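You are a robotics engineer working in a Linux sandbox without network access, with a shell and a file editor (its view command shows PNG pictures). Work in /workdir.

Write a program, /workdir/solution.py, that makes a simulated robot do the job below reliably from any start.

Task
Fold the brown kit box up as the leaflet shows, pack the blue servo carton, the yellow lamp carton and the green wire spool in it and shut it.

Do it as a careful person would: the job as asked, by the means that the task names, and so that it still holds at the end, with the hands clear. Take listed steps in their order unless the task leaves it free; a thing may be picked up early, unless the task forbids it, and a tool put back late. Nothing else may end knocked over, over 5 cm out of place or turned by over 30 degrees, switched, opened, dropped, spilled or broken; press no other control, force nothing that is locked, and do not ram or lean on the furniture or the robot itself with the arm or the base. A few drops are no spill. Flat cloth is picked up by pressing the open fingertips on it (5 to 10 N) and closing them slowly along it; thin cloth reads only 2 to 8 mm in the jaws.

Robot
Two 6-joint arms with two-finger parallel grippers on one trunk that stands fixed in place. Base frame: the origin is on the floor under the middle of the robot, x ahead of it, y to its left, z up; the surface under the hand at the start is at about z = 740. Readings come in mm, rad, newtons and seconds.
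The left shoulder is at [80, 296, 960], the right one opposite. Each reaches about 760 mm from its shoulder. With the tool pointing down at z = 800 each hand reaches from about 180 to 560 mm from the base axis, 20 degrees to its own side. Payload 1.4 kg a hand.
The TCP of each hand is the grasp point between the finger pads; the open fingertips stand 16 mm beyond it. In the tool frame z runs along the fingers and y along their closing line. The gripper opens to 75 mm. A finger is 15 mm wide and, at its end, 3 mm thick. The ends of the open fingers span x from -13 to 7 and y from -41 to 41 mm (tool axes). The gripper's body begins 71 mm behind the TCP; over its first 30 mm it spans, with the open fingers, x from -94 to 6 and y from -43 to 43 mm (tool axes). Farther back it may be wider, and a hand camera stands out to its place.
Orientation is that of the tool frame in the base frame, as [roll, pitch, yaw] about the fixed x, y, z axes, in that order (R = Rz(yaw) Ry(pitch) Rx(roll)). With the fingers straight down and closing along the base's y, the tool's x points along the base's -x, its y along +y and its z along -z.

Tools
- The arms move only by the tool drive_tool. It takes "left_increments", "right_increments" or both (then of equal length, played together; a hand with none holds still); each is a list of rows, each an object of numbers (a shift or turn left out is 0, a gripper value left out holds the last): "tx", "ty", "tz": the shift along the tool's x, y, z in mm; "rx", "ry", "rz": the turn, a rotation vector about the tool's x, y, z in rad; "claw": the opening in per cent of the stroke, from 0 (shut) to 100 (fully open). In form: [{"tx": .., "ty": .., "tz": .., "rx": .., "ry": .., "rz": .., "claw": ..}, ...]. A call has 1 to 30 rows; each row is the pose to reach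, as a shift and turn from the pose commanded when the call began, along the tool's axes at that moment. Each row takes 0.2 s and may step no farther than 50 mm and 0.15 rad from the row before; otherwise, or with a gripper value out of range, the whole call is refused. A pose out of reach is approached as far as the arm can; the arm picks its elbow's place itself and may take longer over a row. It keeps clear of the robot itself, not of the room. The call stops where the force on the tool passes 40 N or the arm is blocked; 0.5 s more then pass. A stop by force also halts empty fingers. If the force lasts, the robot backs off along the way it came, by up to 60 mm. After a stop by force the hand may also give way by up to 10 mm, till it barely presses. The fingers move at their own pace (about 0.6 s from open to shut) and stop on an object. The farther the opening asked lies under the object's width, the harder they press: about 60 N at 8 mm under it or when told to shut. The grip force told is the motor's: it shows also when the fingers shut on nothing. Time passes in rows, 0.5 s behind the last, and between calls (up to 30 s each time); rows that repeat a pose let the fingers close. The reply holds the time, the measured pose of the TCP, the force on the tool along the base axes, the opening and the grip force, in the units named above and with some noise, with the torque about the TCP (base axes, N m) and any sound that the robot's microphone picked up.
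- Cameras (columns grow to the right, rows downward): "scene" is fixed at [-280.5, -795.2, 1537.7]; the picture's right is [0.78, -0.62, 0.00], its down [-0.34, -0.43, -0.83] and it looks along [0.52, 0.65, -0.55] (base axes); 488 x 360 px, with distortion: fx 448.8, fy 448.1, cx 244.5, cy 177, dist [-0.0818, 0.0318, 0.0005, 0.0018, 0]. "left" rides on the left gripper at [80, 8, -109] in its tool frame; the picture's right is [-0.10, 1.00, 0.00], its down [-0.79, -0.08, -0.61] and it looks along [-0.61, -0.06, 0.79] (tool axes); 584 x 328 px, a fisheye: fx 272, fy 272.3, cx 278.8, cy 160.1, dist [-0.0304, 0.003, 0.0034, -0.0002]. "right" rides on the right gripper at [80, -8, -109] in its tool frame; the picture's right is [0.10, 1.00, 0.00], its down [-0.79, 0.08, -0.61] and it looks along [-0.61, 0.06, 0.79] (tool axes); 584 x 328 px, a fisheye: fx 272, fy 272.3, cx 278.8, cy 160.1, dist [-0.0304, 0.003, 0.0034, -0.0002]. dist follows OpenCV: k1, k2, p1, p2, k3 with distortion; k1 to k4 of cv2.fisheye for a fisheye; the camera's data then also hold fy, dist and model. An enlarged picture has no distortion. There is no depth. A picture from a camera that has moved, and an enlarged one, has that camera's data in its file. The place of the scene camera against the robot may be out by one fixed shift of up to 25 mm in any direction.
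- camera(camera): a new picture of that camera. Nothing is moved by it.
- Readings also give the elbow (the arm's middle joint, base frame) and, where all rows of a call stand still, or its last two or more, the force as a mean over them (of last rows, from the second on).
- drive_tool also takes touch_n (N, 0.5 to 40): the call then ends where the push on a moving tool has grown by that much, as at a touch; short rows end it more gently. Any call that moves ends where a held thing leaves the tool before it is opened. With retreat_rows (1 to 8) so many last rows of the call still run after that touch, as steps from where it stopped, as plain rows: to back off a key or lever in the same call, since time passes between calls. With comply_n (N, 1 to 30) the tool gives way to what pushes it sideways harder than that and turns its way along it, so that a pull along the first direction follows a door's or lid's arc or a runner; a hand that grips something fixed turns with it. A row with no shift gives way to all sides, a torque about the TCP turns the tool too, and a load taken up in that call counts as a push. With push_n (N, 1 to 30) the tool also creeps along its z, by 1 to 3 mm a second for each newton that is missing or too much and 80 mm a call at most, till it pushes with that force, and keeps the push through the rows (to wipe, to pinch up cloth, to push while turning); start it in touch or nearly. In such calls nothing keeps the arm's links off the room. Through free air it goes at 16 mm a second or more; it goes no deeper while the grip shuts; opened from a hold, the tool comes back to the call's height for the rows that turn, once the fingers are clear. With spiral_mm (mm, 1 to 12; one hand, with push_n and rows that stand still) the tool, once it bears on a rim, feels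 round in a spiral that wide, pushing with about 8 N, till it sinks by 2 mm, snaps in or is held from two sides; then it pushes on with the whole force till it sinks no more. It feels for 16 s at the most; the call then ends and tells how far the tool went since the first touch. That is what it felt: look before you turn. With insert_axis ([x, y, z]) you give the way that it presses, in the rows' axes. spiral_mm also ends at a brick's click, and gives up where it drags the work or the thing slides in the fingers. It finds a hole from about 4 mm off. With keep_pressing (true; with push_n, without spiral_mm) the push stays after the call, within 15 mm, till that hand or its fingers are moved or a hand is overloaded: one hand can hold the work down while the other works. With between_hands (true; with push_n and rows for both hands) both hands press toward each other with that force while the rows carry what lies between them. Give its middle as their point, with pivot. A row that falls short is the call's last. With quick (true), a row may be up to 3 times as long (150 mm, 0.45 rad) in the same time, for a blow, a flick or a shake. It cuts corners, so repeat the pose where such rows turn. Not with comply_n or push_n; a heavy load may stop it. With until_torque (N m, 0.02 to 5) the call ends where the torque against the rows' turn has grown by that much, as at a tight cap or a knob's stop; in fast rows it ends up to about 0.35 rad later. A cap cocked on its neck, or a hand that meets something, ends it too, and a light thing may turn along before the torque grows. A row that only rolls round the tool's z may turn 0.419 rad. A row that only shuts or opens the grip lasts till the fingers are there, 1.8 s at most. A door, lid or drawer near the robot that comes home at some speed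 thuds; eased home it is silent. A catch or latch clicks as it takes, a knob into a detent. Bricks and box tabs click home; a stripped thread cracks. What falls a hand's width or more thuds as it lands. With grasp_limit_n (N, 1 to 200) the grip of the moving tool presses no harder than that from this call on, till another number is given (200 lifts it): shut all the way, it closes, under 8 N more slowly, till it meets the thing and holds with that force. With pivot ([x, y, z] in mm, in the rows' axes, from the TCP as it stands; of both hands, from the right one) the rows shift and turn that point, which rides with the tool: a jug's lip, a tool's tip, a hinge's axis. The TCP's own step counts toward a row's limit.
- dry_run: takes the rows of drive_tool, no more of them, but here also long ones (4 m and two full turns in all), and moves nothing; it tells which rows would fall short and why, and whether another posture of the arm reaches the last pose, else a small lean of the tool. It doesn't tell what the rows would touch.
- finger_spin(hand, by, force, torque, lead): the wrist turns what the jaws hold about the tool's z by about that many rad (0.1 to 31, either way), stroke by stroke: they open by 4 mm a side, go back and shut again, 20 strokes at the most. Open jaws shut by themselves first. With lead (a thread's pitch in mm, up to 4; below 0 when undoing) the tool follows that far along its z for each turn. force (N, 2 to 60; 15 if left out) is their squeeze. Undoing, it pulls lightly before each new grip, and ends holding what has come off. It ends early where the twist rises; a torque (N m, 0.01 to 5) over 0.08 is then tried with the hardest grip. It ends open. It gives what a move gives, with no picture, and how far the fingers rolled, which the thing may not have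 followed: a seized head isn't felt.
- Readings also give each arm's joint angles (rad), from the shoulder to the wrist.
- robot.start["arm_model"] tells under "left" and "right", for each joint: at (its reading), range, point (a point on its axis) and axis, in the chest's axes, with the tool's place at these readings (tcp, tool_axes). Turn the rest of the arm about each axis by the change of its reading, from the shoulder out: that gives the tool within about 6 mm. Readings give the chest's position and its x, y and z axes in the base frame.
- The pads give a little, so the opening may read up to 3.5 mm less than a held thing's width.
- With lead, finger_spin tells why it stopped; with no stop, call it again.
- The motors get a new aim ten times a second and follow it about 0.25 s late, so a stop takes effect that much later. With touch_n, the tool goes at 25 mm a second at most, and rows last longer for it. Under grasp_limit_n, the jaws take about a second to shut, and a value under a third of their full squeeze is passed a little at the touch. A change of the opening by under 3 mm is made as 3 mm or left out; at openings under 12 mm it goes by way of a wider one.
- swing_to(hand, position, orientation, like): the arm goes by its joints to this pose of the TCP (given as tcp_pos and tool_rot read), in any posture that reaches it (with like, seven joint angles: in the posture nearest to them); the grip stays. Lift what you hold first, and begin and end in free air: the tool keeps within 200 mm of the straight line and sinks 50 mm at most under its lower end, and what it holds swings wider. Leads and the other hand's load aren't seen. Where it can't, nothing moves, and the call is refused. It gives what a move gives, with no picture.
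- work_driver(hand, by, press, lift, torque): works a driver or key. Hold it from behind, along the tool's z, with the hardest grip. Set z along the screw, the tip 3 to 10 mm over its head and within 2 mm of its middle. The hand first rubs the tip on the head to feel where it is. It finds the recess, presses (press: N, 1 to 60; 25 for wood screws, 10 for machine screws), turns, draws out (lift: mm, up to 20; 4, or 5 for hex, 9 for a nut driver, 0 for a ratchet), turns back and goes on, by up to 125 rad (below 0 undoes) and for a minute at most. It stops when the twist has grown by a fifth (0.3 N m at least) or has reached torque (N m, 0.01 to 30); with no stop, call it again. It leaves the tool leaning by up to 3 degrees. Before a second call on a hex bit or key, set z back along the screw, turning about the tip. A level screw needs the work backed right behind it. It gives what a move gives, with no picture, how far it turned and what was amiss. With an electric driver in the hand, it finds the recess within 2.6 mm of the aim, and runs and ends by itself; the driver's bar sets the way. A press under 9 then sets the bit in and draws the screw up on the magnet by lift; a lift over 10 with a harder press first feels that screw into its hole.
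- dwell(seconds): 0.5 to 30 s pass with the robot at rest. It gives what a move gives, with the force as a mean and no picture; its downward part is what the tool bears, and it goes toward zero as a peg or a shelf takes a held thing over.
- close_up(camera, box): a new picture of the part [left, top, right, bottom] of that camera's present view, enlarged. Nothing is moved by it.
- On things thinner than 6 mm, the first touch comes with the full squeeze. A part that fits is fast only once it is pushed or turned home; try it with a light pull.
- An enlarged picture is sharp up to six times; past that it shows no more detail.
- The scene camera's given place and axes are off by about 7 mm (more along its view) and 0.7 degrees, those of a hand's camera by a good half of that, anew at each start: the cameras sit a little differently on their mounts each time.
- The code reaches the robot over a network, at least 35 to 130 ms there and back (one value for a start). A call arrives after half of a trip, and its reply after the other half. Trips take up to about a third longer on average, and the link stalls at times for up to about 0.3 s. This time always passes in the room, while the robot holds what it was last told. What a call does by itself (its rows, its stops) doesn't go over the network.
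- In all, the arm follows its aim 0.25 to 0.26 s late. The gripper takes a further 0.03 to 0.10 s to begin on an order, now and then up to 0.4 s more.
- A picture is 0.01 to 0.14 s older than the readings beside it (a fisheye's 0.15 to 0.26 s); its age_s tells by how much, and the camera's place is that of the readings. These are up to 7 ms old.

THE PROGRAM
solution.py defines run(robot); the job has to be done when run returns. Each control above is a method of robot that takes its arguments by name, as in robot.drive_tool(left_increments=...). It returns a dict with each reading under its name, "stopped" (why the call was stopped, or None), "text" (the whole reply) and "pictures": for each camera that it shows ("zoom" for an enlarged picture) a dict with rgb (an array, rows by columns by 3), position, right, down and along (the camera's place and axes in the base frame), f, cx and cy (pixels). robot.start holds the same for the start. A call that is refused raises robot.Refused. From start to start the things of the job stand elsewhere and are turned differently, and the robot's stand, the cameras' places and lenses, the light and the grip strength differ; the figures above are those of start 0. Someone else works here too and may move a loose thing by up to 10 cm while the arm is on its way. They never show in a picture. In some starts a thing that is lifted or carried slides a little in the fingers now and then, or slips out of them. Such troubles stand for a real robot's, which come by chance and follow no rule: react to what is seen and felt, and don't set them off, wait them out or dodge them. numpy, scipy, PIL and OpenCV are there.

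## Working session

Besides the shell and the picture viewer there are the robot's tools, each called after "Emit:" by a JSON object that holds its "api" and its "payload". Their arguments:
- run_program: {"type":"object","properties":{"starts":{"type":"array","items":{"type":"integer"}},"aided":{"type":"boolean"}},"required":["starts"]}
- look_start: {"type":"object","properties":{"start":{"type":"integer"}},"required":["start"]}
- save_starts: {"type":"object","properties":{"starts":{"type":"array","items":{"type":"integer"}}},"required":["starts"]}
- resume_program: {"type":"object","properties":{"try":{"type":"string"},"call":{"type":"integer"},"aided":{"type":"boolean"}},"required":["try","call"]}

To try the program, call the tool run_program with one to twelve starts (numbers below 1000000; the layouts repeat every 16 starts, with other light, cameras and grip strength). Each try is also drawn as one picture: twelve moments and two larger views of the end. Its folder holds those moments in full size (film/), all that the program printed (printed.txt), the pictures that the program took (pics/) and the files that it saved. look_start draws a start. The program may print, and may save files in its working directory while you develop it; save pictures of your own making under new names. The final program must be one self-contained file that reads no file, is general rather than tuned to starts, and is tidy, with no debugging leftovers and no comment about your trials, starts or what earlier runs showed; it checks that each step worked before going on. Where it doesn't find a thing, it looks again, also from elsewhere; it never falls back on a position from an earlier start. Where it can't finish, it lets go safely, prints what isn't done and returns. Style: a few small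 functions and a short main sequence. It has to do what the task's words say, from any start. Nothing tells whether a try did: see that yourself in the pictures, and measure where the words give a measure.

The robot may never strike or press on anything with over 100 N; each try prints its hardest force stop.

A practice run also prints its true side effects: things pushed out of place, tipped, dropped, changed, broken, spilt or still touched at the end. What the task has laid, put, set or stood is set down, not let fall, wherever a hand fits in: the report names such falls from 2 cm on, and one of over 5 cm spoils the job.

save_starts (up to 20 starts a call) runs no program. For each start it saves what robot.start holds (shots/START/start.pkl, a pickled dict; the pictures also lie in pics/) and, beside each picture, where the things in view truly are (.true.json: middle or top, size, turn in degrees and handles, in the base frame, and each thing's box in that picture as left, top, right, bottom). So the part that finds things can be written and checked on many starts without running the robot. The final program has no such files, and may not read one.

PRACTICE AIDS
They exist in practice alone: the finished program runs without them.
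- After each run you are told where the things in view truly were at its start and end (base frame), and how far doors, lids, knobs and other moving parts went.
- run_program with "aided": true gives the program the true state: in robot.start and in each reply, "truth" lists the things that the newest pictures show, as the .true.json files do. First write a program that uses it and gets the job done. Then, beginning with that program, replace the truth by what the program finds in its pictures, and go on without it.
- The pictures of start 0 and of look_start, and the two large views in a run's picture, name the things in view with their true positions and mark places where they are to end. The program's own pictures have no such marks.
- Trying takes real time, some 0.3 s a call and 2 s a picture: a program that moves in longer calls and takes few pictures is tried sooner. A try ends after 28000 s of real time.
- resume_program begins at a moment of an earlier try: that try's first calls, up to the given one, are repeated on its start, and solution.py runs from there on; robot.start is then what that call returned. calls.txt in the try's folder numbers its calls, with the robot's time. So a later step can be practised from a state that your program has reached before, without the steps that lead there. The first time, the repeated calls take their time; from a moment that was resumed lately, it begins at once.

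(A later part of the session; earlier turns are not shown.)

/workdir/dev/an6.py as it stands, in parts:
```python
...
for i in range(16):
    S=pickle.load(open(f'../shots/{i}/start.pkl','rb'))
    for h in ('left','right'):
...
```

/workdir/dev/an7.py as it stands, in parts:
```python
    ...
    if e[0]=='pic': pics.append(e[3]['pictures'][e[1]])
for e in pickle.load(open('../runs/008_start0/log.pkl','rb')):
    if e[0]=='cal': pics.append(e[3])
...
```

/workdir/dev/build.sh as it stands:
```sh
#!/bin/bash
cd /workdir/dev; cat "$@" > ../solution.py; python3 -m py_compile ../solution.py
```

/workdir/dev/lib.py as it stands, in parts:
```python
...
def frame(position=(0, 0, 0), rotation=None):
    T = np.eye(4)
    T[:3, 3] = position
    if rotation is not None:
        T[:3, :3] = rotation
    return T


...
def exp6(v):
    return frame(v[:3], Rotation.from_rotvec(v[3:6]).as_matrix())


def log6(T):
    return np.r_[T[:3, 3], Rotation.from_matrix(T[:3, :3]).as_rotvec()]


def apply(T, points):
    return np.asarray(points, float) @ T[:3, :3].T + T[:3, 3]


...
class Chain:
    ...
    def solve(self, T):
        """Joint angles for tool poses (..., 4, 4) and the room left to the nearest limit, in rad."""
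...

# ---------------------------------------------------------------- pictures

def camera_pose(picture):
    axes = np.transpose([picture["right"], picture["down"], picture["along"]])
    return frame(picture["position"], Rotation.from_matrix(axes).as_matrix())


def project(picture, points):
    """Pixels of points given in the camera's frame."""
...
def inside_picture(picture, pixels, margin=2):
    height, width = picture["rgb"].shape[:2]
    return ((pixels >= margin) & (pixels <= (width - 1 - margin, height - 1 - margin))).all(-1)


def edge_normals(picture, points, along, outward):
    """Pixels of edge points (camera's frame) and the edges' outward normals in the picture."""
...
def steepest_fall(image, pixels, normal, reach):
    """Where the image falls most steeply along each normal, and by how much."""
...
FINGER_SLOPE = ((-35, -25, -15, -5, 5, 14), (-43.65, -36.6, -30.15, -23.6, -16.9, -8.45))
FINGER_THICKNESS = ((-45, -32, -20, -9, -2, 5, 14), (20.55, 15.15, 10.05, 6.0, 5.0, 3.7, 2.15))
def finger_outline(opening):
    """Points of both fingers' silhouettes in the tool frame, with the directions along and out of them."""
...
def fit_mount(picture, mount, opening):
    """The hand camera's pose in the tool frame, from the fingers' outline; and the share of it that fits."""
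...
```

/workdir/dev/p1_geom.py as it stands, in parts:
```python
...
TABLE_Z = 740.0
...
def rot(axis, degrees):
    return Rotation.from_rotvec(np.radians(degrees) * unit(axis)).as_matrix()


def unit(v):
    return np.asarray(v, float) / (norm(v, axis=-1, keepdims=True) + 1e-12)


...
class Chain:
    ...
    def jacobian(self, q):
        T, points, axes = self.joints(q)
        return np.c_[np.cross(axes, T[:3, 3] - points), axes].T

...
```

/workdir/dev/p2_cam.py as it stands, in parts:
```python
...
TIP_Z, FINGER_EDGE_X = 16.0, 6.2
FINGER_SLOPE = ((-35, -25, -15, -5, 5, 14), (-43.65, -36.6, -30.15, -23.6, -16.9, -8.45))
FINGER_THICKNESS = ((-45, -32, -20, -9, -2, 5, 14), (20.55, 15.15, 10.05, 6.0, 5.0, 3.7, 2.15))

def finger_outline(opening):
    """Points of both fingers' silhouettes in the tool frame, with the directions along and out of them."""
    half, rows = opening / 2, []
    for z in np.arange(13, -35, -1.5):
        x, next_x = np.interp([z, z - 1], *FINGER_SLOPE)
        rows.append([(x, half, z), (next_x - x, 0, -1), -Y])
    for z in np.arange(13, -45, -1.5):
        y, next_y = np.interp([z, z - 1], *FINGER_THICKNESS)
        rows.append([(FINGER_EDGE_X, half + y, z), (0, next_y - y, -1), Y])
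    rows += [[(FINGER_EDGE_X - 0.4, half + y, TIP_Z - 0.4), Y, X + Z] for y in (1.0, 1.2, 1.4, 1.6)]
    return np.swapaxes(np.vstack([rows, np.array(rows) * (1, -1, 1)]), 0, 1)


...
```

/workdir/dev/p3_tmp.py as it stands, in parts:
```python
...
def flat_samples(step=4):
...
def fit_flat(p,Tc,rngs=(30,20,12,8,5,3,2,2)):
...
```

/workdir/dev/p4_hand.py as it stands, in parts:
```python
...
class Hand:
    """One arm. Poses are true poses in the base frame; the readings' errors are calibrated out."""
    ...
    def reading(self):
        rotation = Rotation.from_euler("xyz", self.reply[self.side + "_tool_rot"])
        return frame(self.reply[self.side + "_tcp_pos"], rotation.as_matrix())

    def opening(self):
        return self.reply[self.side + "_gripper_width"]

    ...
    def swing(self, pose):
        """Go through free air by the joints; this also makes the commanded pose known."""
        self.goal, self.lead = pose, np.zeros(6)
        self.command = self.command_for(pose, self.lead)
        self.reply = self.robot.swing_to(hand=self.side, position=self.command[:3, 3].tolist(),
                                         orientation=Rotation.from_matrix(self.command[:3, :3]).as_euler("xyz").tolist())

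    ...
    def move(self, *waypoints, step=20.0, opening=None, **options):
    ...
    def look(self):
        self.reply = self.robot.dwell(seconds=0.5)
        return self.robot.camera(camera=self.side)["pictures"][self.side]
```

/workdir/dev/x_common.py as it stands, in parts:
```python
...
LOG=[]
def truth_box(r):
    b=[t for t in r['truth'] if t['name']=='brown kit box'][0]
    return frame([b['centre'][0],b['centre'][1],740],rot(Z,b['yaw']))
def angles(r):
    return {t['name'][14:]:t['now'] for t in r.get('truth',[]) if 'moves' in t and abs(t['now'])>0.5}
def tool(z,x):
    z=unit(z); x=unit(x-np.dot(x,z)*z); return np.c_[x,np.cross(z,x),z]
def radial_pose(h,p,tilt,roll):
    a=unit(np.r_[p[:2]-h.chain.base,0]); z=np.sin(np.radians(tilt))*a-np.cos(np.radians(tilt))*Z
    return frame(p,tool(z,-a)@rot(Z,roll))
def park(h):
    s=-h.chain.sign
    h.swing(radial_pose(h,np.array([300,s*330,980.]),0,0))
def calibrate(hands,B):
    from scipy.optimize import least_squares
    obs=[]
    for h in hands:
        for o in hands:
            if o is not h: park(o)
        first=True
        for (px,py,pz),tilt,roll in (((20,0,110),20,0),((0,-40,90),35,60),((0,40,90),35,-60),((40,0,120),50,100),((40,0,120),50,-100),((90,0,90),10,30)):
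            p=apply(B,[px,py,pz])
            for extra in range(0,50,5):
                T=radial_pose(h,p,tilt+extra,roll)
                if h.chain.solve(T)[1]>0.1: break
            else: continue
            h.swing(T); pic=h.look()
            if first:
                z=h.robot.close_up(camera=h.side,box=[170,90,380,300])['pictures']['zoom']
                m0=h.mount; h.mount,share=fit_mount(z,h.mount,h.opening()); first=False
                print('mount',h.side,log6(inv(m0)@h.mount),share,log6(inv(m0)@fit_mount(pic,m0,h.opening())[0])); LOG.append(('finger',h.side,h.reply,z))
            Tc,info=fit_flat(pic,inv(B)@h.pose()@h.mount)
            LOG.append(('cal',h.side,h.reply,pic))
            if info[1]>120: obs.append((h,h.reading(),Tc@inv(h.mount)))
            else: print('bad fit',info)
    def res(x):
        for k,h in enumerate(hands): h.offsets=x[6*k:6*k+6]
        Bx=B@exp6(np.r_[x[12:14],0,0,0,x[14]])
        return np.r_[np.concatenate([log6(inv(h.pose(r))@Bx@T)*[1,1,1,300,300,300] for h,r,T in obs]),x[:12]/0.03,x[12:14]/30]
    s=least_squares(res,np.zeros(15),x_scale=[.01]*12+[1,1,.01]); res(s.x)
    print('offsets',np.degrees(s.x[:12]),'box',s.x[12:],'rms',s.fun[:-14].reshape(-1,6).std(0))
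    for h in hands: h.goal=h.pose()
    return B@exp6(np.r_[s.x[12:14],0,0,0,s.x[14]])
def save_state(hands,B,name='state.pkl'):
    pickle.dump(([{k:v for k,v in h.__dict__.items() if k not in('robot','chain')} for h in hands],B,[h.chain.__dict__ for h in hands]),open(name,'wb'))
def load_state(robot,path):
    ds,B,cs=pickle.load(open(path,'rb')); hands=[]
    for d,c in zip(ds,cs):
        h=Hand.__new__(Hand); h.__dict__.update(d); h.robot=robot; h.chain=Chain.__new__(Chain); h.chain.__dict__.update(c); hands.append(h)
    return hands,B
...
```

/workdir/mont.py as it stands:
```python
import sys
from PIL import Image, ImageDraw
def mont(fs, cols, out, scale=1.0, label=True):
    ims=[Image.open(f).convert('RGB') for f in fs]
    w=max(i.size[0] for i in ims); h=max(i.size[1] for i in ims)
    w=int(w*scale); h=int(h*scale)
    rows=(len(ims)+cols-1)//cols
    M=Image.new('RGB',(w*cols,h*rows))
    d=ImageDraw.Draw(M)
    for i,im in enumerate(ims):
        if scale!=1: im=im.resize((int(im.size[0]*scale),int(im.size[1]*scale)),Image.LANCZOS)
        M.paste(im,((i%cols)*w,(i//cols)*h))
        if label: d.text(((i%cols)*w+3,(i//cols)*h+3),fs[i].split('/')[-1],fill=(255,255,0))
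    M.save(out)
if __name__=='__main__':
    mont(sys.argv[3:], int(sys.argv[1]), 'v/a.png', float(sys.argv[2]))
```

View /workdir/v/a.png

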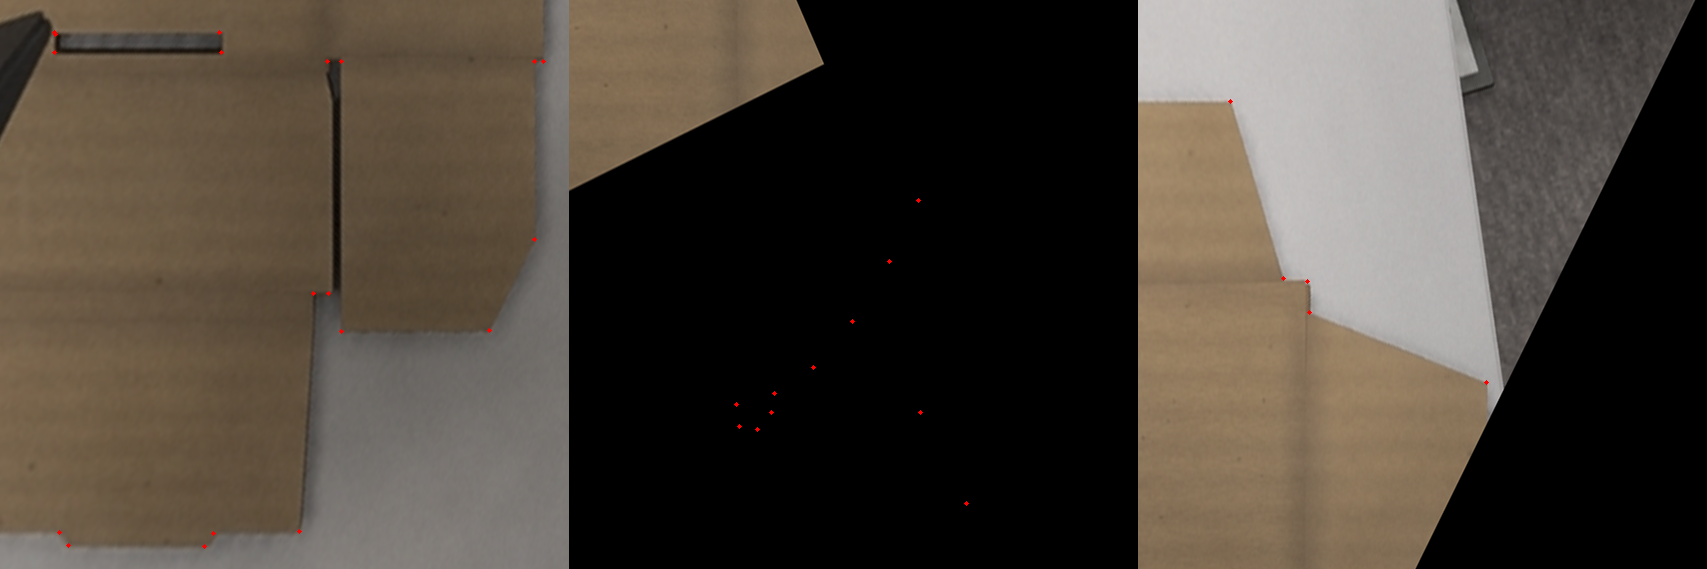

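```bash
cd /workdir/dev && python3 - <<'EOF'
import re
s=open('p3_tmp.py').read()
s=re.sub(r"HALF=.*\n","HALF=np.array([(0,322.7),(70.4,322.7),(82,283),(87.4,283),(87.4,276.2),(126.8,260.8),(126.8,180.8),(120.4,167.4),(112.4,154.4),(103.7,144.2),(95.3,138.5),(87.4,136.1),(87.4,130.3),(91.4,130.3),(91.4,78.5),(94.8,78.5),(94.8,134.2),(127.4,134.2),(137.5,114.1),(137.5,78.5),(139.5,78.5),(139.5,-78.5),(137.6,-78.5),(137.6,-117.7),(127.6,-137.8),(95.1,-137.8),(95.1,-78.5),(92.2,-78.5),(92.2,-129.5),(89,-129.5),(85.9,-182.1),(67,-182.1),(65,-185.2),(35,-185.2),(33,-182.1),(0,-182.1)])\n",s,1)
s=re.sub(r"SLOT=.*\n","SLOT=np.array([(32,-72.2),(32,-76.5),(68.5,-76.5),(68.5,-72.2),(32,-72.2)])\n",s,1)
open('p3_tmp.py','w').write(s)
EOF
cat p1_geom.py p2_cam.py p3_tmp.py > lib.py; cat > an8.py <<'EOF'
from lib import *
import lib, pickle
np.set_printoptions(precision=2,suppress=True,linewidth=200)
def T_of(r,h): return frame(r[h+'_tcp_pos'],Rotation.from_euler('xyz',r[h+'_tool_rot']).as_matrix())
ZI=np.array(FINGER_SLOPE[0]); ZO=np.array(FINGER_THICKNESS[0])
sh=np.r_[FINGER_SLOPE[1],FINGER_THICKNESS[1],0.9]
def outline(sh,w):
    lib.FINGER_SLOPE=(ZI,sh[:6]); lib.FINGER_THICKNESS=(ZO,sh[6:13])
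    return lib.finger_outline(w+2*sh[13])
G=[] # groups sharing a mount
for i in range(16):
    S=pickle.load(open(f'../shots/{i}/start.pkl','rb'))
    for h in ('left','right'):
        p=S['pictures'][h]; L=p['rgb'].mean(-1)
        if np.median(L[100:140,200:360])>90 and np.percentile(L[100:200,215:340],5)>60:
            ps=[(p,75.)]
            if i==0: ps+=[(e[3],e[2][h+'_gripper_width']) for e in pickle.load(open('../runs/008_start0/log.pkl','rb')) if e[0]=='finger' and e[1]==h]
            M0=inv(T_of(S,h))@camera_pose(p); M,_=fit_mount(p,M0,77)
            G.append([M0,log6(inv(M0)@M),ps,(i,h)])
pri=np.r_[3,3,4,.006,.006,.006]
for reach in (4,3,2,2,1.5,1.5):
    n=6*len(G)+14; H=np.zeros((n,n)); g=np.zeros(n); rr=[]
    for k,(M0,v,ps,_) in enumerate(G):
        for p,w in ps:
            zoom=p['f']/272; P,A,O=outline(sh,w); T=inv(M0@exp6(v))
            px,nn=edge_normals(p,apply(T,P),A@T[:3,:3].T,O@T[:3,:3].T); e,fall=steepest_fall(-p['rgb'].mean(-1),px,nn,reach*zoom)
            ok=(fall>8)&inside_picture(p,e)
            f=lambda v,sh: ((project(p,apply(inv(M0@exp6(v)),outline(sh,w)[0]))-e)*nn).sum(1)*ok/(.5 if zoom<1.1 else .7)
            r=f(v,sh); J=np.zeros((len(r),n))
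            for a in range(6): J[:,6*k+a]=(f(v+np.eye(6)[a]*pri*.01,sh)-r)/.01
            for a in range(14): J[:,n-14+a]=(f(v,sh+np.eye(14)[a]*.01)-r)/.01
            wt=1/(1+r**2)**2*(1 if zoom<1.1 else 4); H+=J.T@(wt[:,None]*J); g+=J.T@(wt*r)
            if zoom>1.1: rr.append(np.median(abs(r))*.7)
        H[6*k:6*k+6,6*k:6*k+6]+=np.eye(6); g[6*k:6*k+6]+=v/pri
    H[-14:,-14:]+=np.eye(14)*.1
    x=-np.linalg.solve(H,g); sh=sh+x[-14:]
    for k in range(len(G)): G[k][1]=G[k][1]+x[6*k:6*k+6]*pri
print(sh,np.array(rr))
A=np.array([g[1] for g in G]); print(A.mean(0)*[1,1,1,57,57,57],A.std(0)*[1,1,1,57,57,57]); print(A[:2])
print([(round(float(a),2)) for a in sh])
EOF
python3 an8.py
```

```text
[-45.   -37.85 -31.36 -24.97 -18.22  -9.81  20.31  14.92   9.82   5.97   4.9    3.63   2.05   0.95] [0.17 0.19 0.15 0.27 0.44]
[-0.19 -0.19  1.12  0.12  0.13  0.07] [1.91 2.01 4.06 0.22 0.19 0.27]
[[-1.42 -1.99  2.16  0.   -0.    0.  ]
 [-0.07  0.11  8.19 -0.01 -0.   -0.  ]]
[-45.0, -37.85, -31.36, -24.97, -18.22, -9.81, 20.31, 14.92, 9.82, 5.97, 4.9, 3.63, 2.05, 0.95]<stdin>:3: DeprecationWarning: 'count' is passed as positional argument
<stdin>:4: DeprecationWarning: 'count' is passed as positional argument
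```

```bash
cd /workdir/dev && python3 - <<'EOF'
s=open('p2_cam.py').read()
s=s.replace("(-43.65, -36.6, -30.15, -23.6, -16.9, -8.45)","(-45.0, -37.85, -31.35, -24.95, -18.2, -9.8)").replace("(20.55, 15.15, 10.05, 6.0, 5.0, 3.7, 2.15)","(20.3, 14.9, 9.8, 6.0, 4.9, 3.65, 2.05)").replace("half, rows = opening / 2, []","half, rows = opening / 2 + 0.95, []")
open('p2_cam.py','w').write(s)
s=open('x_common.py').read()
s=s.replace("info[1]>120","info[1]>55")
s+='''
def refit(h,B,rngs=(12,8,5,3,2,2)):
    pic=h.look(); Tc,info=fit_flat(pic,inv(B)@h.pose()@h.mount,rngs); Bn=h.pose()@h.mount@inv(Tc)
    LOG.append(('look',h.side,h.reply,pic,Bn))
    print('  refit',h.side,log6(inv(B)@Bn)*[1,1,1,57,57,57],[int(i) for i in info]); return Bn
def zoom_at(robot,cam,p,size,pic=None):
    pic=pic or robot.start['pictures'].get(cam)
    u=project(pic,apply(inv(camera_pose(pic)),p)); H,W=pic['rgb'].shape[:2]
    a=size/2; b=a*(H/W if cam=='scene' else 1); u=np.clip(u,[a,b],[W-a-1,H-b-1])
    return robot.close_up(camera=cam,box=[int(u[0]-a),int(u[1]-b),int(u[0]+a),int(u[1]+b)])
def spectate(h,p,dist=230,elev=25,azs=None):
    """put the hand's camera so that it looks at p"""
    best=None
    for az in (azs or [0]):
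        d=np.cos(np.radians(elev))*(rot(Z,az)@unit(np.r_[p[:2]-h.chain.base,0]))-np.sin(np.radians(elev))*Z
        for roll in (0,60,-60,90,-90):
            Rc=tool(d,np.cross(d,Z)*-1)@rot(Z,roll)@rot(X,-15)
            T=frame(p-dist*d,Rc)@inv(h.mount); room=h.chain.solve(T)[1]
            if room>.05 and T[2,3]>810 and (best is None): best=T
    h.swing(best); return h.look()
def tipinfo(h,B,pt):
    return apply(inv(B)@h.pose(),pt)
'''
open('x_common.py','w').write(s)
EOF
cat > x1.py <<'EOF'
def main(robot):
    L,R=hands=[Hand(robot,s) for s in ('left','right')]
    B=calibrate(hands,truth_box(robot.start))
    park(L); R.move(R.goal,opening=75)
    save_state(hands,B); print('calibrated',robot.dwell(seconds=.5)['clock'])
    def pose(xin,z,alpha,w):
        Rt=rot(Y,-alpha)@tool(-Z,Y)      # tool y = +X ... 
        sgn=np.sign((tool(-Z,Y)[:,1])@X)
        tip=np.array([0,-sgn*(w/2+1.5),16])
        return B@frame(np.array([xin,0,z])-Rt@tip,Rt),tip
    T,tip=pose(66,30,-2,75); R.swing(T); B=refit(R,B)
    spec=spectate(L,apply(B,[120,0,10]),dist=260,elev=25)
    def show(tag,w):
        sg=np.sign(tip[1]); print(tag,'in',tipinfo(R,B,[0,sg*(R.opening()/2+1.5),16]),'out',tipinfo(R,B,[0,-sg*(R.opening()/2),16]),'w',R.opening(),R.reply['right_gripper_force'],R.reply['right_force'],R.reply['stopped'],angles(R.reply))
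    R.move(pose(65,6,-3,75)[0],step=6); show('down',75)
    R.move(pose(65,-20,-3,75)[0],step=6); show('press',75)
    zoom_at(robot,'left',apply(B,[120,0,10]),120,spec)
    for xin,alpha,w in ((67,-3,69),(69,0,67),(71,4,65),(74,10,62),(78,20,57),(82,30,52),(86,40,45),(88,45,36),(88,40,25),(88,30,14),(88,20,6)):
        R.move(pose(xin,-20,alpha,w)[0],step=4,opening=w); show((xin,alpha,w),w)
        if alpha in(4,10,30,45): zoom_at(robot,'left',apply(B,[120,0,10]),120,spec)
    zoom_at(robot,'left',apply(B,[120,0,10]),120,spec)
    R.move(R.goal,R.goal,opening=50); show('open',50)
    R.move(frame([0,0,100])@R.goal); show('up',50)
    for k in range(3): print(angles(robot.dwell(seconds=5)))
EOF
./build.sh p1_geom.py p2_cam.py p3_tmp.py p4_hand.py x_common.py x1.py
```

```text
(no output)
```

Emit:
{"api": "run_program", "payload": {"starts": [0], "aided": true}}

```text
start 0: the program crashed; ended at 42 s after 47 calls; force stops 0; side effects: none; picture: runs/009_start0/film.png
truly, at the start (base frame, mm): brown kit box middle [432.0, -23.0, 741.0], turned 163.0 degrees; blue servo carton middle [386.0, 298.0, 751.0], turned 152.0 degrees; brown kit box inside top [432.0, -25.0, 743.0], turned 163.0 degrees; yellow lamp carton middle [528.0, 266.0, 750.0], turned -165.0 degrees; green wire spool middle [699.0, 191.0, 751.0], turned -28.0 degrees; brown kit box right back ear middle [290.0, -89.0, 741.0], turned to 0.0 degrees (shut 90.0, open 0.0); brown kit box right side middle [322.0, 11.0, 741.0], turned to 0.0 degrees (shut 90.0, open 0.0); brown kit box right front ear middle [354.0, 114.0, 741.0], turned to -0.0 degrees (shut 90.0, open 0.0); brown kit box right lid wing middle [269.0, -192.0, 741.0], turned to 0.0 degrees (shut 90.0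, open 0.0); brown kit box back wall middle [400.0, -124.0, 741.0], turned to -0.0 degrees (shut 90.0, open 0.0); brown kit box inner wall middle [480.0, 129.0, 741.0], turned to 0.0 degrees (shut 90.0, open 0.0); brown kit box wall top middle [472.0, 104.0, 741.0], turned to -0.0 degrees (shut 90.0, open 0.0); brown kit box lid middle [370.0, -220.0, 741.0], turned to 0.0 degrees (shut 90.0, open 0.0); brown kit box front wall middle [464.0, 77.0, 741.0], turned to -0.0 degrees (shut 90.0, open 0.0); brown kit box left back ear middle [511.0, -158.0, 741.0], turned to 0.0 degrees (shut 90.0, open 0.0); brown kit box left side middle [542.0, -58.0, 741.0], turned to 0.0 degrees (shut 90.0, open 0.0)
truly, at the end (base frame, mm): brown kit box middle [432.0, -23.0, 741.0], turned 163.0 degrees; blue servo carton middle [386.0, 298.0, 751.0], turned 152.0 degrees; brown kit box inside top [432.0, -25.0, 743.0], turned 163.0 degrees; yellow lamp carton middle [528.0, 266.0, 750.0], turned -165.0 degrees; green wire spool middle [699.0, 191.0, 751.0], turned -28.0 degrees; brown kit box right side middle [322.0, 11.0, 741.0], turned to 0.0 degrees (shut 90.0, open 0.0); brown kit box right back ear middle [290.0, -89.0, 741.0], turned to 0.0 degrees (shut 90.0, open 0.0); brown kit box right front ear middle [354.0, 114.0, 741.0], turned to -0.0 degrees (shut 90.0, open 0.0); brown kit box front wall middle [464.0, 77.0, 741.0], turned to -0.0 degrees (shut 90.0, open 0.0); brown kit box back wall middle [400.0, -124.0, 741.0], turned to -0.0 degrees (shut 90.0, open 0.0); brown kit box wall top middle [472.0, 104.0, 741.0], turned to -0.0 degrees (shut 90.0, open 0.0); brown kit box inner wall middle [480.0, 129.0, 741.0], turned to 0.0 degrees (shut 90.0, open 0.0);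 brown kit box right lid wing middle [269.0, -192.0, 741.0], turned to 0.0 degrees (shut 90.0, open 0.0); brown kit box left side middle [542.0, -58.0, 741.0], turned to 0.0 degrees (shut 90.0, open 0.0); brown kit box lid middle [370.0, -220.0, 741.0], turned to 0.0 degrees (shut 90.0, open 0.0); brown kit box left back ear middle [511.0, -158.0, 741.0], turned to 0.0 degrees (shut 90.0, open 0.0)
truly, parts that move: brown kit box right back ear turns from 90 (shut) to 0 (open) degrees: 0 at the start, 0 to 0 on the way, 0 at the end; brown kit box right side turns from 90 (shut) to 0 (open) degrees: 0 at the start, 0 to 0 on the way, 0 at the end; brown kit box right front ear turns from 90 (shut) to 0 (open) degrees: -0 at the start, -0 to -0 on the way, -0 at the end; brown kit box right lid wing turns from 90 (shut) to 0 (open) degrees: 0 at the start, 0 to 0 on the way, 0 at the end; brown kit box back wall turns from 90 (shut) to 0 (open) degrees: -0 at the start, -0 to -0 on the way, -0 at the end; brown kit box inner wall turns from 90 (shut) to 0 (open) degrees: 0 at the start, 0 to 0 on the way, 0 at the end; brown kit box wall top turns from 90 (shut) to 0 (open) degrees: -0 at the start, -0 to -0 on the way, -0 at the end; brown kit box lid turns from 90 (shut) to 0 (open) degrees: 0 at the start, 0 to 0 on the way, 0 at the end
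mount left [-1.72 -1.72  2.11  0.   -0.    0.  ] 0.7666666666666667 [-1.01 -2.58  2.73 -0.   -0.    0.  ]
bad fit (np.int64(44), np.int64(30))
mount right [ 0.34  0.13  8.21 -0.01 -0.01 -0.01] 0.7733333333333333 [-0.07  0.42  8.43 -0.   -0.   -0.  ]
offsets [ 1.05  2.71 -4.66 -1.54  0.21 -1.18 -3.86  0.47 -1.06  0.77 -0.73 -0.93] box [-19.17  15.93  -0.08] rms [2.48 3.2  3.79 2.7  3.27 4.46]
calibrated 39.5
  refit right [ 1.83 -1.46  0.64 -0.25  0.39  0.58] [193, 191]
Traceback (most recent call last):
  File "solution.py", line 396, in run
    try: main(robot)
         ~~~~^^^^^^^
  File "solution.py", line 431, in main
    spec=spectate(L,apply(B,[120,0,10]),dist=260,elev=25)
  File "solution.py", line 417, in spectate
    h.swing(best); return h.look()
    ~~~~~~~^^^^^^
  File "solution.py", line 304, in swing
    self.reply = self.robot.swing_to(hand=self.side, position=self.command[:3, 3].tolist(),
                 ~~~~~~~~~~~~~~~~~~~^^^^^^^^^^^^^^^^^^^^^^^^^^^^^^^^^^^^^^^^^^^^^^^^^^^^^^^
Refused: it found no way there; nothing moved
```

```bash
cd /workdir/dev && python3 - <<'EOF'
s=open('x_common.py').read()
a=s.index("        for (px,py,pz),tilt,roll in"); b=s.index("            h.swing(T); pic=h.look()")
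s=s[:a]+"        for T in cal_views(h,B):\n"+s[b:]
s=s.replace("if info[1]>55:","if info[1]>110 and info[1]>.7*info[0]:")
s=s.replace("def calibrate(hands,B):","""def cal_views(h,B,n=6):
    rng=np.random.default_rng(1); P=apply(B,flat_samples()[0]); pic=h.robot.start['pictures'][h.side]; C=[]
    for k in range(600):
        p=apply(B,rng.uniform((-60,-120,90),(160,200,200)))
        T=radial_pose(h,p,rng.uniform(-15,45),0); T[:3,:3]=rot(rng.normal(size=3),rng.uniform(0,30))@T[:3,:3]@rot(Z,rng.uniform(-100,100))
        q,room=h.chain.solve(T)
        if room<.15 or (T@h.mount)[2,3]<TABLE_Z+120: continue
        u=project(pic,apply(inv(T@h.mount),P)); vis=(abs(u[:,0]-280)<250)&(u[:,1]>5)&(u[:,1]<200)
        if vis.mean()>.5 and u[vis].std(0).min()>45: C.append((T,np.diag([1,1,1,300,300,300])@h.chain.jacobian(q),q))
    H=np.eye(6)*1e3; out=[]
    for k in range(n):
        i=int(np.argmax([min([norm(q-o) for _,o in out]+[9])+(1/(1+norm(q-[.6,.8,1.2,.9,1.57,.3])) if not out else 0) for T,J,q in C]))
        out.append((C[i][0],C[i][2]))
    out.sort(key=lambda e:e[1][5]); print('views',len(C))
    return [T for T,q in out]
def calibrate(hands,B):""")
open('x_common.py','w').write(s)
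s=open('x1.py').read()
s=s.replace("    spec=spectate(L,apply(B,[120,0,10]),dist=260,elev=25)\n","").replace("zoom_at(robot,'left',apply(B,[120,0,10]),120,spec)","zoom_at(robot,'scene',apply(B,[110,0,20]),90)")
open('x1.py','w').write(s)
EOF
./build.sh p1_geom.py p2_cam.py p3_tmp.py p4_hand.py x_common.py x1.py
```

```text
(no output)
```

Emit:
{"api": "run_program", "payload": {"starts": [2], "aided": true}}

```text
start 2: the program ran to its end; ended at 85 s after 71 calls; force stops 0; side effects: none; picture: runs/010_start2/film.png
truly, at the start (base frame, mm): brown kit box middle [414.0, -106.0, 741.0], turned -162.0 degrees; blue servo carton middle [397.0, 198.0, 751.0], turned -97.0 degrees; brown kit box inside top [414.0, -108.0, 743.0], turned -162.0 degrees; yellow lamp carton middle [583.0, 174.0, 750.0], turned 151.0 degrees; green wire spool middle [484.0, 276.0, 751.0], turned 77.0 degrees; brown kit box right front ear middle [271.0, -38.0, 741.0], turned to -0.0 degrees (shut 90.0, open 0.0); brown kit box right side middle [303.0, -141.0, 741.0], turned to 0.0 degrees (shut 90.0, open 0.0); brown kit box front wall middle [382.0, -5.0, 741.0], turned to -0.0 degrees (shut 90.0, open 0.0); brown kit box wall top middle [374.0, 21.0, 741.0], turned to -0.0 degrees (shut 90.0, open 0.0); brown kit box inner wall middle [366.0, 47.0, 741.0], turned to 0.0 degrees (shut 90.0, open 0.0); brown kit box right back ear middle [335.0, -241.0, 741.0], turned to 0.0 degrees (shut 90.0, open 0.0); brown kit box back wall middle [446.0, -207.0, 741.0], turned to -0.0 degrees (shut 90.0, open 0.0); brown kit box left front ear middle [492.0, 31.0, 741.0], turned to -0.0 degrees (shut 90.0, open 0.0); brown kit box left side middle [524.0, -71.0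, 741.0], turned to 0.0 degrees (shut 90.0, open 0.0); brown kit box right lid wing middle [376.0, -338.0, 741.0], turned to 0.0 degrees (shut 90.0, open 0.0); brown kit box left back ear middle [556.0, -172.0, 741.0], turned to 0.0 degrees (shut 90.0, open 0.0)
truly, at the end (base frame, mm): brown kit box middle [409.0, -110.0, 742.0], turned -162.0 degrees; blue servo carton middle [397.0, 198.0, 751.0], turned -97.0 degrees; brown kit box inside top [410.0, -112.0, 743.0], turned -162.0 degrees; yellow lamp carton middle [583.0, 174.0, 750.0], turned 151.0 degrees; green wire spool middle [484.0, 276.0, 751.0], turned 77.0 degrees; brown kit box right side middle [299.0, -145.0, 742.0], turned to 0.2 degrees (shut 90.0, open 0.0); brown kit box right front ear middle [267.0, -43.0, 742.0], turned to 0.2 degrees (shut 90.0, open 0.0); brown kit box right back ear middle [331.0, -246.0, 742.0], turned to 0.3 degrees (shut 90.0, open 0.0); brown kit box front wall middle [377.0, -9.0, 742.0], turned to 0.1 degrees (shut 90.0, open 0.0); brown kit box back wall middle [441.0, -211.0, 742.0], turned to -0.0 degrees (shut 90.0, open 0.0); brown kit box wall top middle [369.0, 17.0, 742.0], turned to -0.0 degrees (shut 90.0, open 0.0); brown kit box inner wall middle [361.0, 42.0, 742.0], turned to -0.0 degrees (shut 90.0, open 0.0); brown kit box left side middle [520.0, -75.0, 742.0], turned to 0.1 degrees (shut 90.0, open 0.0); brown kit box right lid wing middle [372.0, -342.0, 742.0], turned to 0.0 degrees (shut 90.0, open 0.0); brown kit box left front ear middle [487.0, 27.0, 742.0], turned to 0.2 degrees (shut 90.0, open 0.0); brown kit box left back ear middle [551.0, -175.0, 742.0], turned to 0.1 degrees (shut 90.0, open 0.0)
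truly, parts that move: brown kit box right front ear turns from 90 (shut) to 0 (open) degrees: -0 at the start, -0 to 0.2 on the way, 0.2 at the end; brown kit box right side turns from 90 (shut) to 0 (open) degrees: 0 at the start, 0 to 8.5 on the way, 0.2 at the end; brown kit box front wall turns from 90 (shut) to 0 (open) degrees: -0 at the start, -0 to 0.3 on the way, 0.1 at the end; brown kit box wall top turns from 90 (shut) to 0 (open) degrees: -0 at the start, -0 to -0 on the way, -0 at the end; brown kit box inner wall turns from 90 (shut) to 0 (open) degrees: 0 at the start, 0 to 0 on the way, -0 at the end; brown kit box right back ear turns from 90 (shut) to 0 (open) degrees: 0 at the start, 0 to 0.3 on the way, 0.3 at the end; brown kit box back wall turns from 90 (shut) to 0 (open) degrees: -0 at the start, -0 to 0.1 on the way, -0 at the end; brown kit box left front ear turns from 90 (shut) to 0 (open) degrees: -0 at the start, -0 to 0.2 on the way, 0.2 at the end
views 93
mount left [ 2.82  0.78 -4.26  0.    0.   -0.  ] 0.8133333333333334 [ 2.94  0.83 -3.93  0.    0.01 -0.01]
views 149
mount right [ 1.17  0.65 -1.92  0.   -0.   -0.01] 0.82 [ 0.97  0.87 -1.66  0.   -0.   -0.  ]
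offsets [ 1.83 -0.29 -0.55 -1.57 -0.2  -1.88 -1.2  -0.75  0.55  1.69  0.7  -1.92] box [11.68  8.46 -0.04] rms [0.8  0.64 0.9  1.81 1.22 0.76]
calibrated 42.6
  refit right [-0.63  0.06  1.85 -0.24  0.25  0.12] [184, 180]
down in [66.15  0.91  5.5 ] out [142.45   0.94   1.71] w 74.9 0.2 [0.7, 0.0, 0.3] None {}
press in [65.86  0.82  1.79] out [142.17   0.72  -1.78] w 74.9 0.1 [-3.8, 0.3, 23.9] None {}
(67, -3, 69) in [70.77  0.8   0.96] out [141.23   1.12  -1.48] w 69.0 0.1 [-8.4, -0.2, 23.4] None {}
(69, 0, 67) in [71.37  0.57  0.59] out [140.57   0.91   0.57] w 67.7 9.4 [-8.3, -2.5, 19.7] None {'right side': 2.8}
(71, 4, 65) in [71.5   0.45  0.6 ] out [140.14   0.85   5.33] w 67.3 8.0 [-6.3, -0.2, 16.9] None {'right side': 8.5}
(74, 10, 62) in [73.59  0.25  0.59] out [136.17   0.11  11.36] w 62.0 0.0 [-3.2, 1.2, 14.2] None {}
(78, 20, 57) in [74.58  0.1   0.87] out [129.56  -0.02  20.27] w 56.8 0.1 [-1.4, 0.4, 10.7] None {}
(82, 30, 52) in [76.49  0.33  0.96] out [122.36   0.15  26.9 ] w 51.2 0.0 [-2.0, 0.4, 10.4] None {}
(86, 40, 45) in [78.55 -0.11  1.14] out [114.92  -0.32  30.43] w 45.2 0.1 [0.5, 1.2, 7.6] None {}
(88, 45, 36) in [79.43 -0.33  0.68] out [106.05  -1.79  24.57] w 34.3 0.1 [-12.4, -6.2, 18.1] None {}
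(88, 40, 25) in [88.59  0.06  1.98] out [108.68  -0.45  19.41] w 25.1 0.1 [5.0, 2.1, 7.4] None {}
(88, 30, 14) in [92.46  2.02  1.79] out [105.58   1.71   9.85] w 13.9 0.1 [0.3, 0.5, 9.2] None {}
(88, 20, 6) in [93.6   0.21  1.5 ] out [99.93  0.13  3.98] w 5.3 0.0 [3.0, 2.4, 9.4] None {}
open in [92.26  2.57  0.89] out [138.13   1.16  22.44] w 49.2 0.1 [-3.6, 1.4, 11.8] None {}
up in [68.41 -2.98 72.38] out [116.91  -3.19  90.31] w 50.2 0.0 [3.3, 1.4, -1.0] None {}
{}
{}
{}
```

```bash
cd /workdir; d=$(ls -d runs/* | tail -1); python3 mont.py 3 1 $(ls $d/pics/*zoom.png | tail -6); grep -n "" $d/calls.txt | sed -n 40,50p
```

```text
40:40 37.6 s camera
41:41 40.7 s swing_to
42:42 41.5 s drive_tool
43:43 42.6 s dwell
44:44 44.5 s swing_to
45:45 45.8 s dwell
46:46 45.9 s camera
47:47 47.4 s drive_tool
48:48 49.1 s drive_tool
49:49 49.2 s close_up
50:50 50.0 s drive_tool
```

View /workdir/v/a.png

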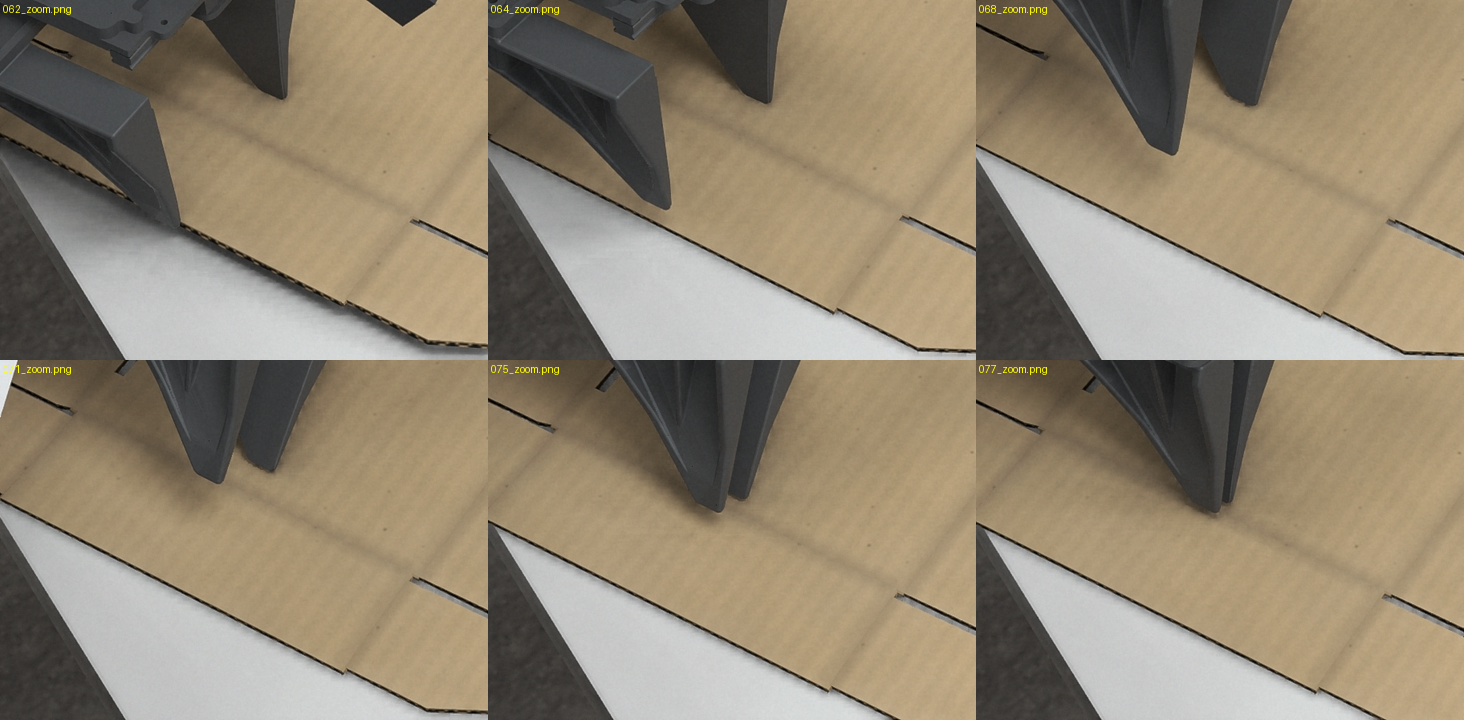

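```bash
cd /workdir/dev && cat >> x_common.py <<'EOF'
def at(B,p,Rt,tip):
    return B@frame(np.asarray(p,float)-Rt@np.asarray(tip,float),Rt)
def lean(d,deg):
    return np.sin(np.radians(deg))*unit(d)-np.cos(np.radians(deg))*Z
def resume(robot,path):
    hands,B=load_state(robot,path)
    robot.start['pictures']={**pickle.load(open(path.rsplit('/',1)[0]+'/start.pkl','rb'))['pictures']} if False else robot.start.get('pictures',{})
    return hands,B
def scene_pic(robot):
    robot.start['pictures']['scene']=robot.camera(camera='scene')['pictures']['scene']
EOF
cat > x2.py <<'EOF'
def main(robot):
    (L,R),B=load_state(robot,'/workdir/runs/010_start2/state.pkl'); scene_pic(robot)
    Rl=tool(lean([0,1,0],35),-Y)
    T=at(B,[50,-50,40],Rl,[6,0,16]); print(L.chain.solve(T)); L.swing(T); L.move(T,opening=0); BL=refit(L,B)
    L.move(at(BL,[50,-50,5],Rl,[6,0,16])); L.move(at(BL,[50,-50,-30],Rl,[6,0,16])); print(L.reply['left_force'])
    for beta,push in ((12,10),(30,10)):
        Rt=rot(Y,beta)@tool(-Z,Y); sg=np.sign(Rt[:,1]@X); tip=[0,sg*37.5,16]
        T=at(B,[145,40,30],Rt,tip); print(R.chain.solve(T)); R.move(T); BR=refit(R,B)
        def show(tag): print(tag,tipinfo(R,BR,tip),R.reply['right_force'],R.reply['stopped'],angles(R.reply))
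        R.move(at(BR,[143,40,-2],Rt,tip),step=6); show('down')
        R.move(at(BR,[139.5-push,40,-2],Rt,tip),step=3); show('push')
        zoom_at(robot,'scene',apply(B,[130,40,10]),80)
        r=48-push
        for th in ((3,6,9,12),(15,18,21,24),(28,32,36,40),(45,50,55,60)):
            R.move(*[at(BR,[91.5+r*np.cos(np.radians(t)),40,r*np.sin(np.radians(t))],Rt,tip) for t in th]); show(th)
            if th[0]<20: zoom_at(robot,'scene',apply(B,[130,40,10]),80)
        R.move(at(BR,[160,40,50],Rt,tip)); show('away')
        print(angles(robot.dwell(seconds=5)))
        if angles(R.reply): break
EOF
./build.sh p1_geom.py p2_cam.py p3_tmp.py p4_hand.py x_common.py x2.py
```

```text
(no output)
```

Emit:
{"api": "resume_program", "payload": {"try": "010_start2", "call": 43, "aided": true}}

```text
start 2: the program crashed; ended at 43 s after 2 calls; force stops 0; side effects: none; picture: runs/011_start2/film.png
truly, at the start (base frame, mm): brown kit box middle [414.0, -106.0, 741.0], turned -162.0 degrees; blue servo carton middle [397.0, 198.0, 751.0], turned -97.0 degrees; brown kit box inside top [414.0, -108.0, 743.0], turned -162.0 degrees; yellow lamp carton middle [583.0, 174.0, 750.0], turned 151.0 degrees; green wire spool middle [484.0, 276.0, 751.0], turned 77.0 degrees; brown kit box right front ear middle [271.0, -38.0, 741.0], turned to -0.0 degrees (shut 90.0, open 0.0); brown kit box right side middle [303.0, -141.0, 741.0], turned to 0.0 degrees (shut 90.0, open 0.0); brown kit box front wall middle [382.0, -5.0, 741.0], turned to -0.0 degrees (shut 90.0, open 0.0); brown kit box wall top middle [374.0, 21.0, 741.0], turned to -0.0 degrees (shut 90.0, open 0.0); brown kit box inner wall middle [366.0, 47.0, 741.0], turned to 0.0 degrees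 (shut 90.0, open 0.0); brown kit box right back ear middle [335.0, -241.0, 741.0], turned to 0.0 degrees (shut 90.0, open 0.0); brown kit box back wall middle [446.0, -207.0, 741.0], turned to -0.0 degrees (shut 90.0, open 0.0); brown kit box left front ear middle [492.0, 31.0, 741.0], turned to -0.0 degrees (shut 90.0, open 0.0); brown kit box left side middle [524.0, -71.0, 741.0], turned to 0.0 degrees (shut 90.0, open 0.0); brown kit box right lid wing middle [376.0, -338.0, 741.0], turned to 0.0 degrees (shut 90.0, open 0.0); brown kit box left back ear middle [556.0, -172.0, 741.0], turned to 0.0 degrees (shut 90.0, open 0.0)
truly, at the end (base frame, mm): brown kit box middle [414.0, -106.0, 741.0], turned -162.0 degrees; blue servo carton middle [397.0, 198.0, 751.0], turned -97.0 degrees; brown kit box inside top [414.0, -108.0, 743.0], turned -162.0 degrees; yellow lamp carton middle [583.0, 174.0, 750.0], turned 151.0 degrees; green wire spool middle [484.0, 276.0, 751.0], turned 77.0 degrees; brown kit box right front ear middle [271.0, -38.0, 741.0], turned to -0.0 degrees (shut 90.0, open 0.0); brown kit box front wall middle [382.0, -5.0, 741.0], turned to -0.0 degrees (shut 90.0, open 0.0); brown kit box right side middle [303.0, -141.0, 741.0], turned to 0.0 degrees (shut 90.0, open 0.0); brown kit box wall top middle [374.0, 21.0, 741.0], turned to -0.0 degrees (shut 90.0, open 0.0); brown kit box inner wall middle [366.0, 47.0, 741.0], turned to 0.0 degrees (shut 90.0, open 0.0); brown kit box left front ear middle [492.0, 31.0, 741.0], turned to -0.0 degrees (shut 90.0, open 0.0); brown kit box right back ear middle [335.0, -241.0, 741.0], turned to 0.0 degrees (shut 90.0, open 0.0); brown kit box back wall middle [446.0, -207.0, 741.0], turned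 to -0.0 degrees (shut 90.0, open 0.0); brown kit box left side middle [524.0, -71.0, 741.0], turned to 0.0 degrees (shut 90.0, open 0.0); brown kit box left back ear middle [556.0, -172.0, 741.0], turned to 0.0 degrees (shut 90.0, open 0.0); brown kit box lid middle [476.0, -303.0, 741.0], turned to 0.0 degrees (shut 90.0, open 0.0)
truly, parts that move: brown kit box right front ear turns from 90 (shut) to 0 (open) degrees: -0 at the start, -0 to -0 on the way, -0 at the end; brown kit box right side turns from 90 (shut) to 0 (open) degrees: 0 at the start, 0 to 0 on the way, 0 at the end; brown kit box front wall turns from 90 (shut) to 0 (open) degrees: -0 at the start, -0 to -0 on the way, -0 at the end; brown kit box wall top turns from 90 (shut) to 0 (open) degrees: -0 at the start, -0 to -0 on the way, -0 at the end; brown kit box inner wall turns from 90 (shut) to 0 (open) degrees: 0 at the start, 0 to 0 on the way, 0 at the end; brown kit box right back ear turns from 90 (shut) to 0 (open) degrees: 0 at the start, 0 to 0 on the way, 0 at the end; brown kit box back wall turns from 90 (shut) to 0 (open) degrees: -0 at the start, -0 to -0 on the way, -0 at the end; brown kit box left front ear turns from 90 (shut) to 0 (open) degrees: -0 at the start, -0 to -0 on the way, -0 at the end
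(array([ 0.88,  0.64,  1.82,  0.11,  1.34, -0.35]), np.float64(0.6660842231898263))
Traceback (most recent call last):
  File "solution.py", line 406, in run
    try: main(robot)
         ~~~~^^^^^^^
  File "solution.py", line 443, in main
    T=at(B,[50,-50,40],Rl,[6,0,16]); print(L.chain.solve(T)); L.swing(T); L.move(T,opening=0); BL=refit(L,B)
                                                              ~~~~~~~^^^
  File "solution.py", line 304, in swing
    self.reply = self.robot.swing_to(hand=self.side, position=self.command[:3, 3].tolist(),
                 ~~~~~~~~~~~~~~~~~~~^^^^^^^^^^^^^^^^^^^^^^^^^^^^^^^^^^^^^^^^^^^^^^^^^^^^^^^
Refused: it found no way there; nothing moved
```

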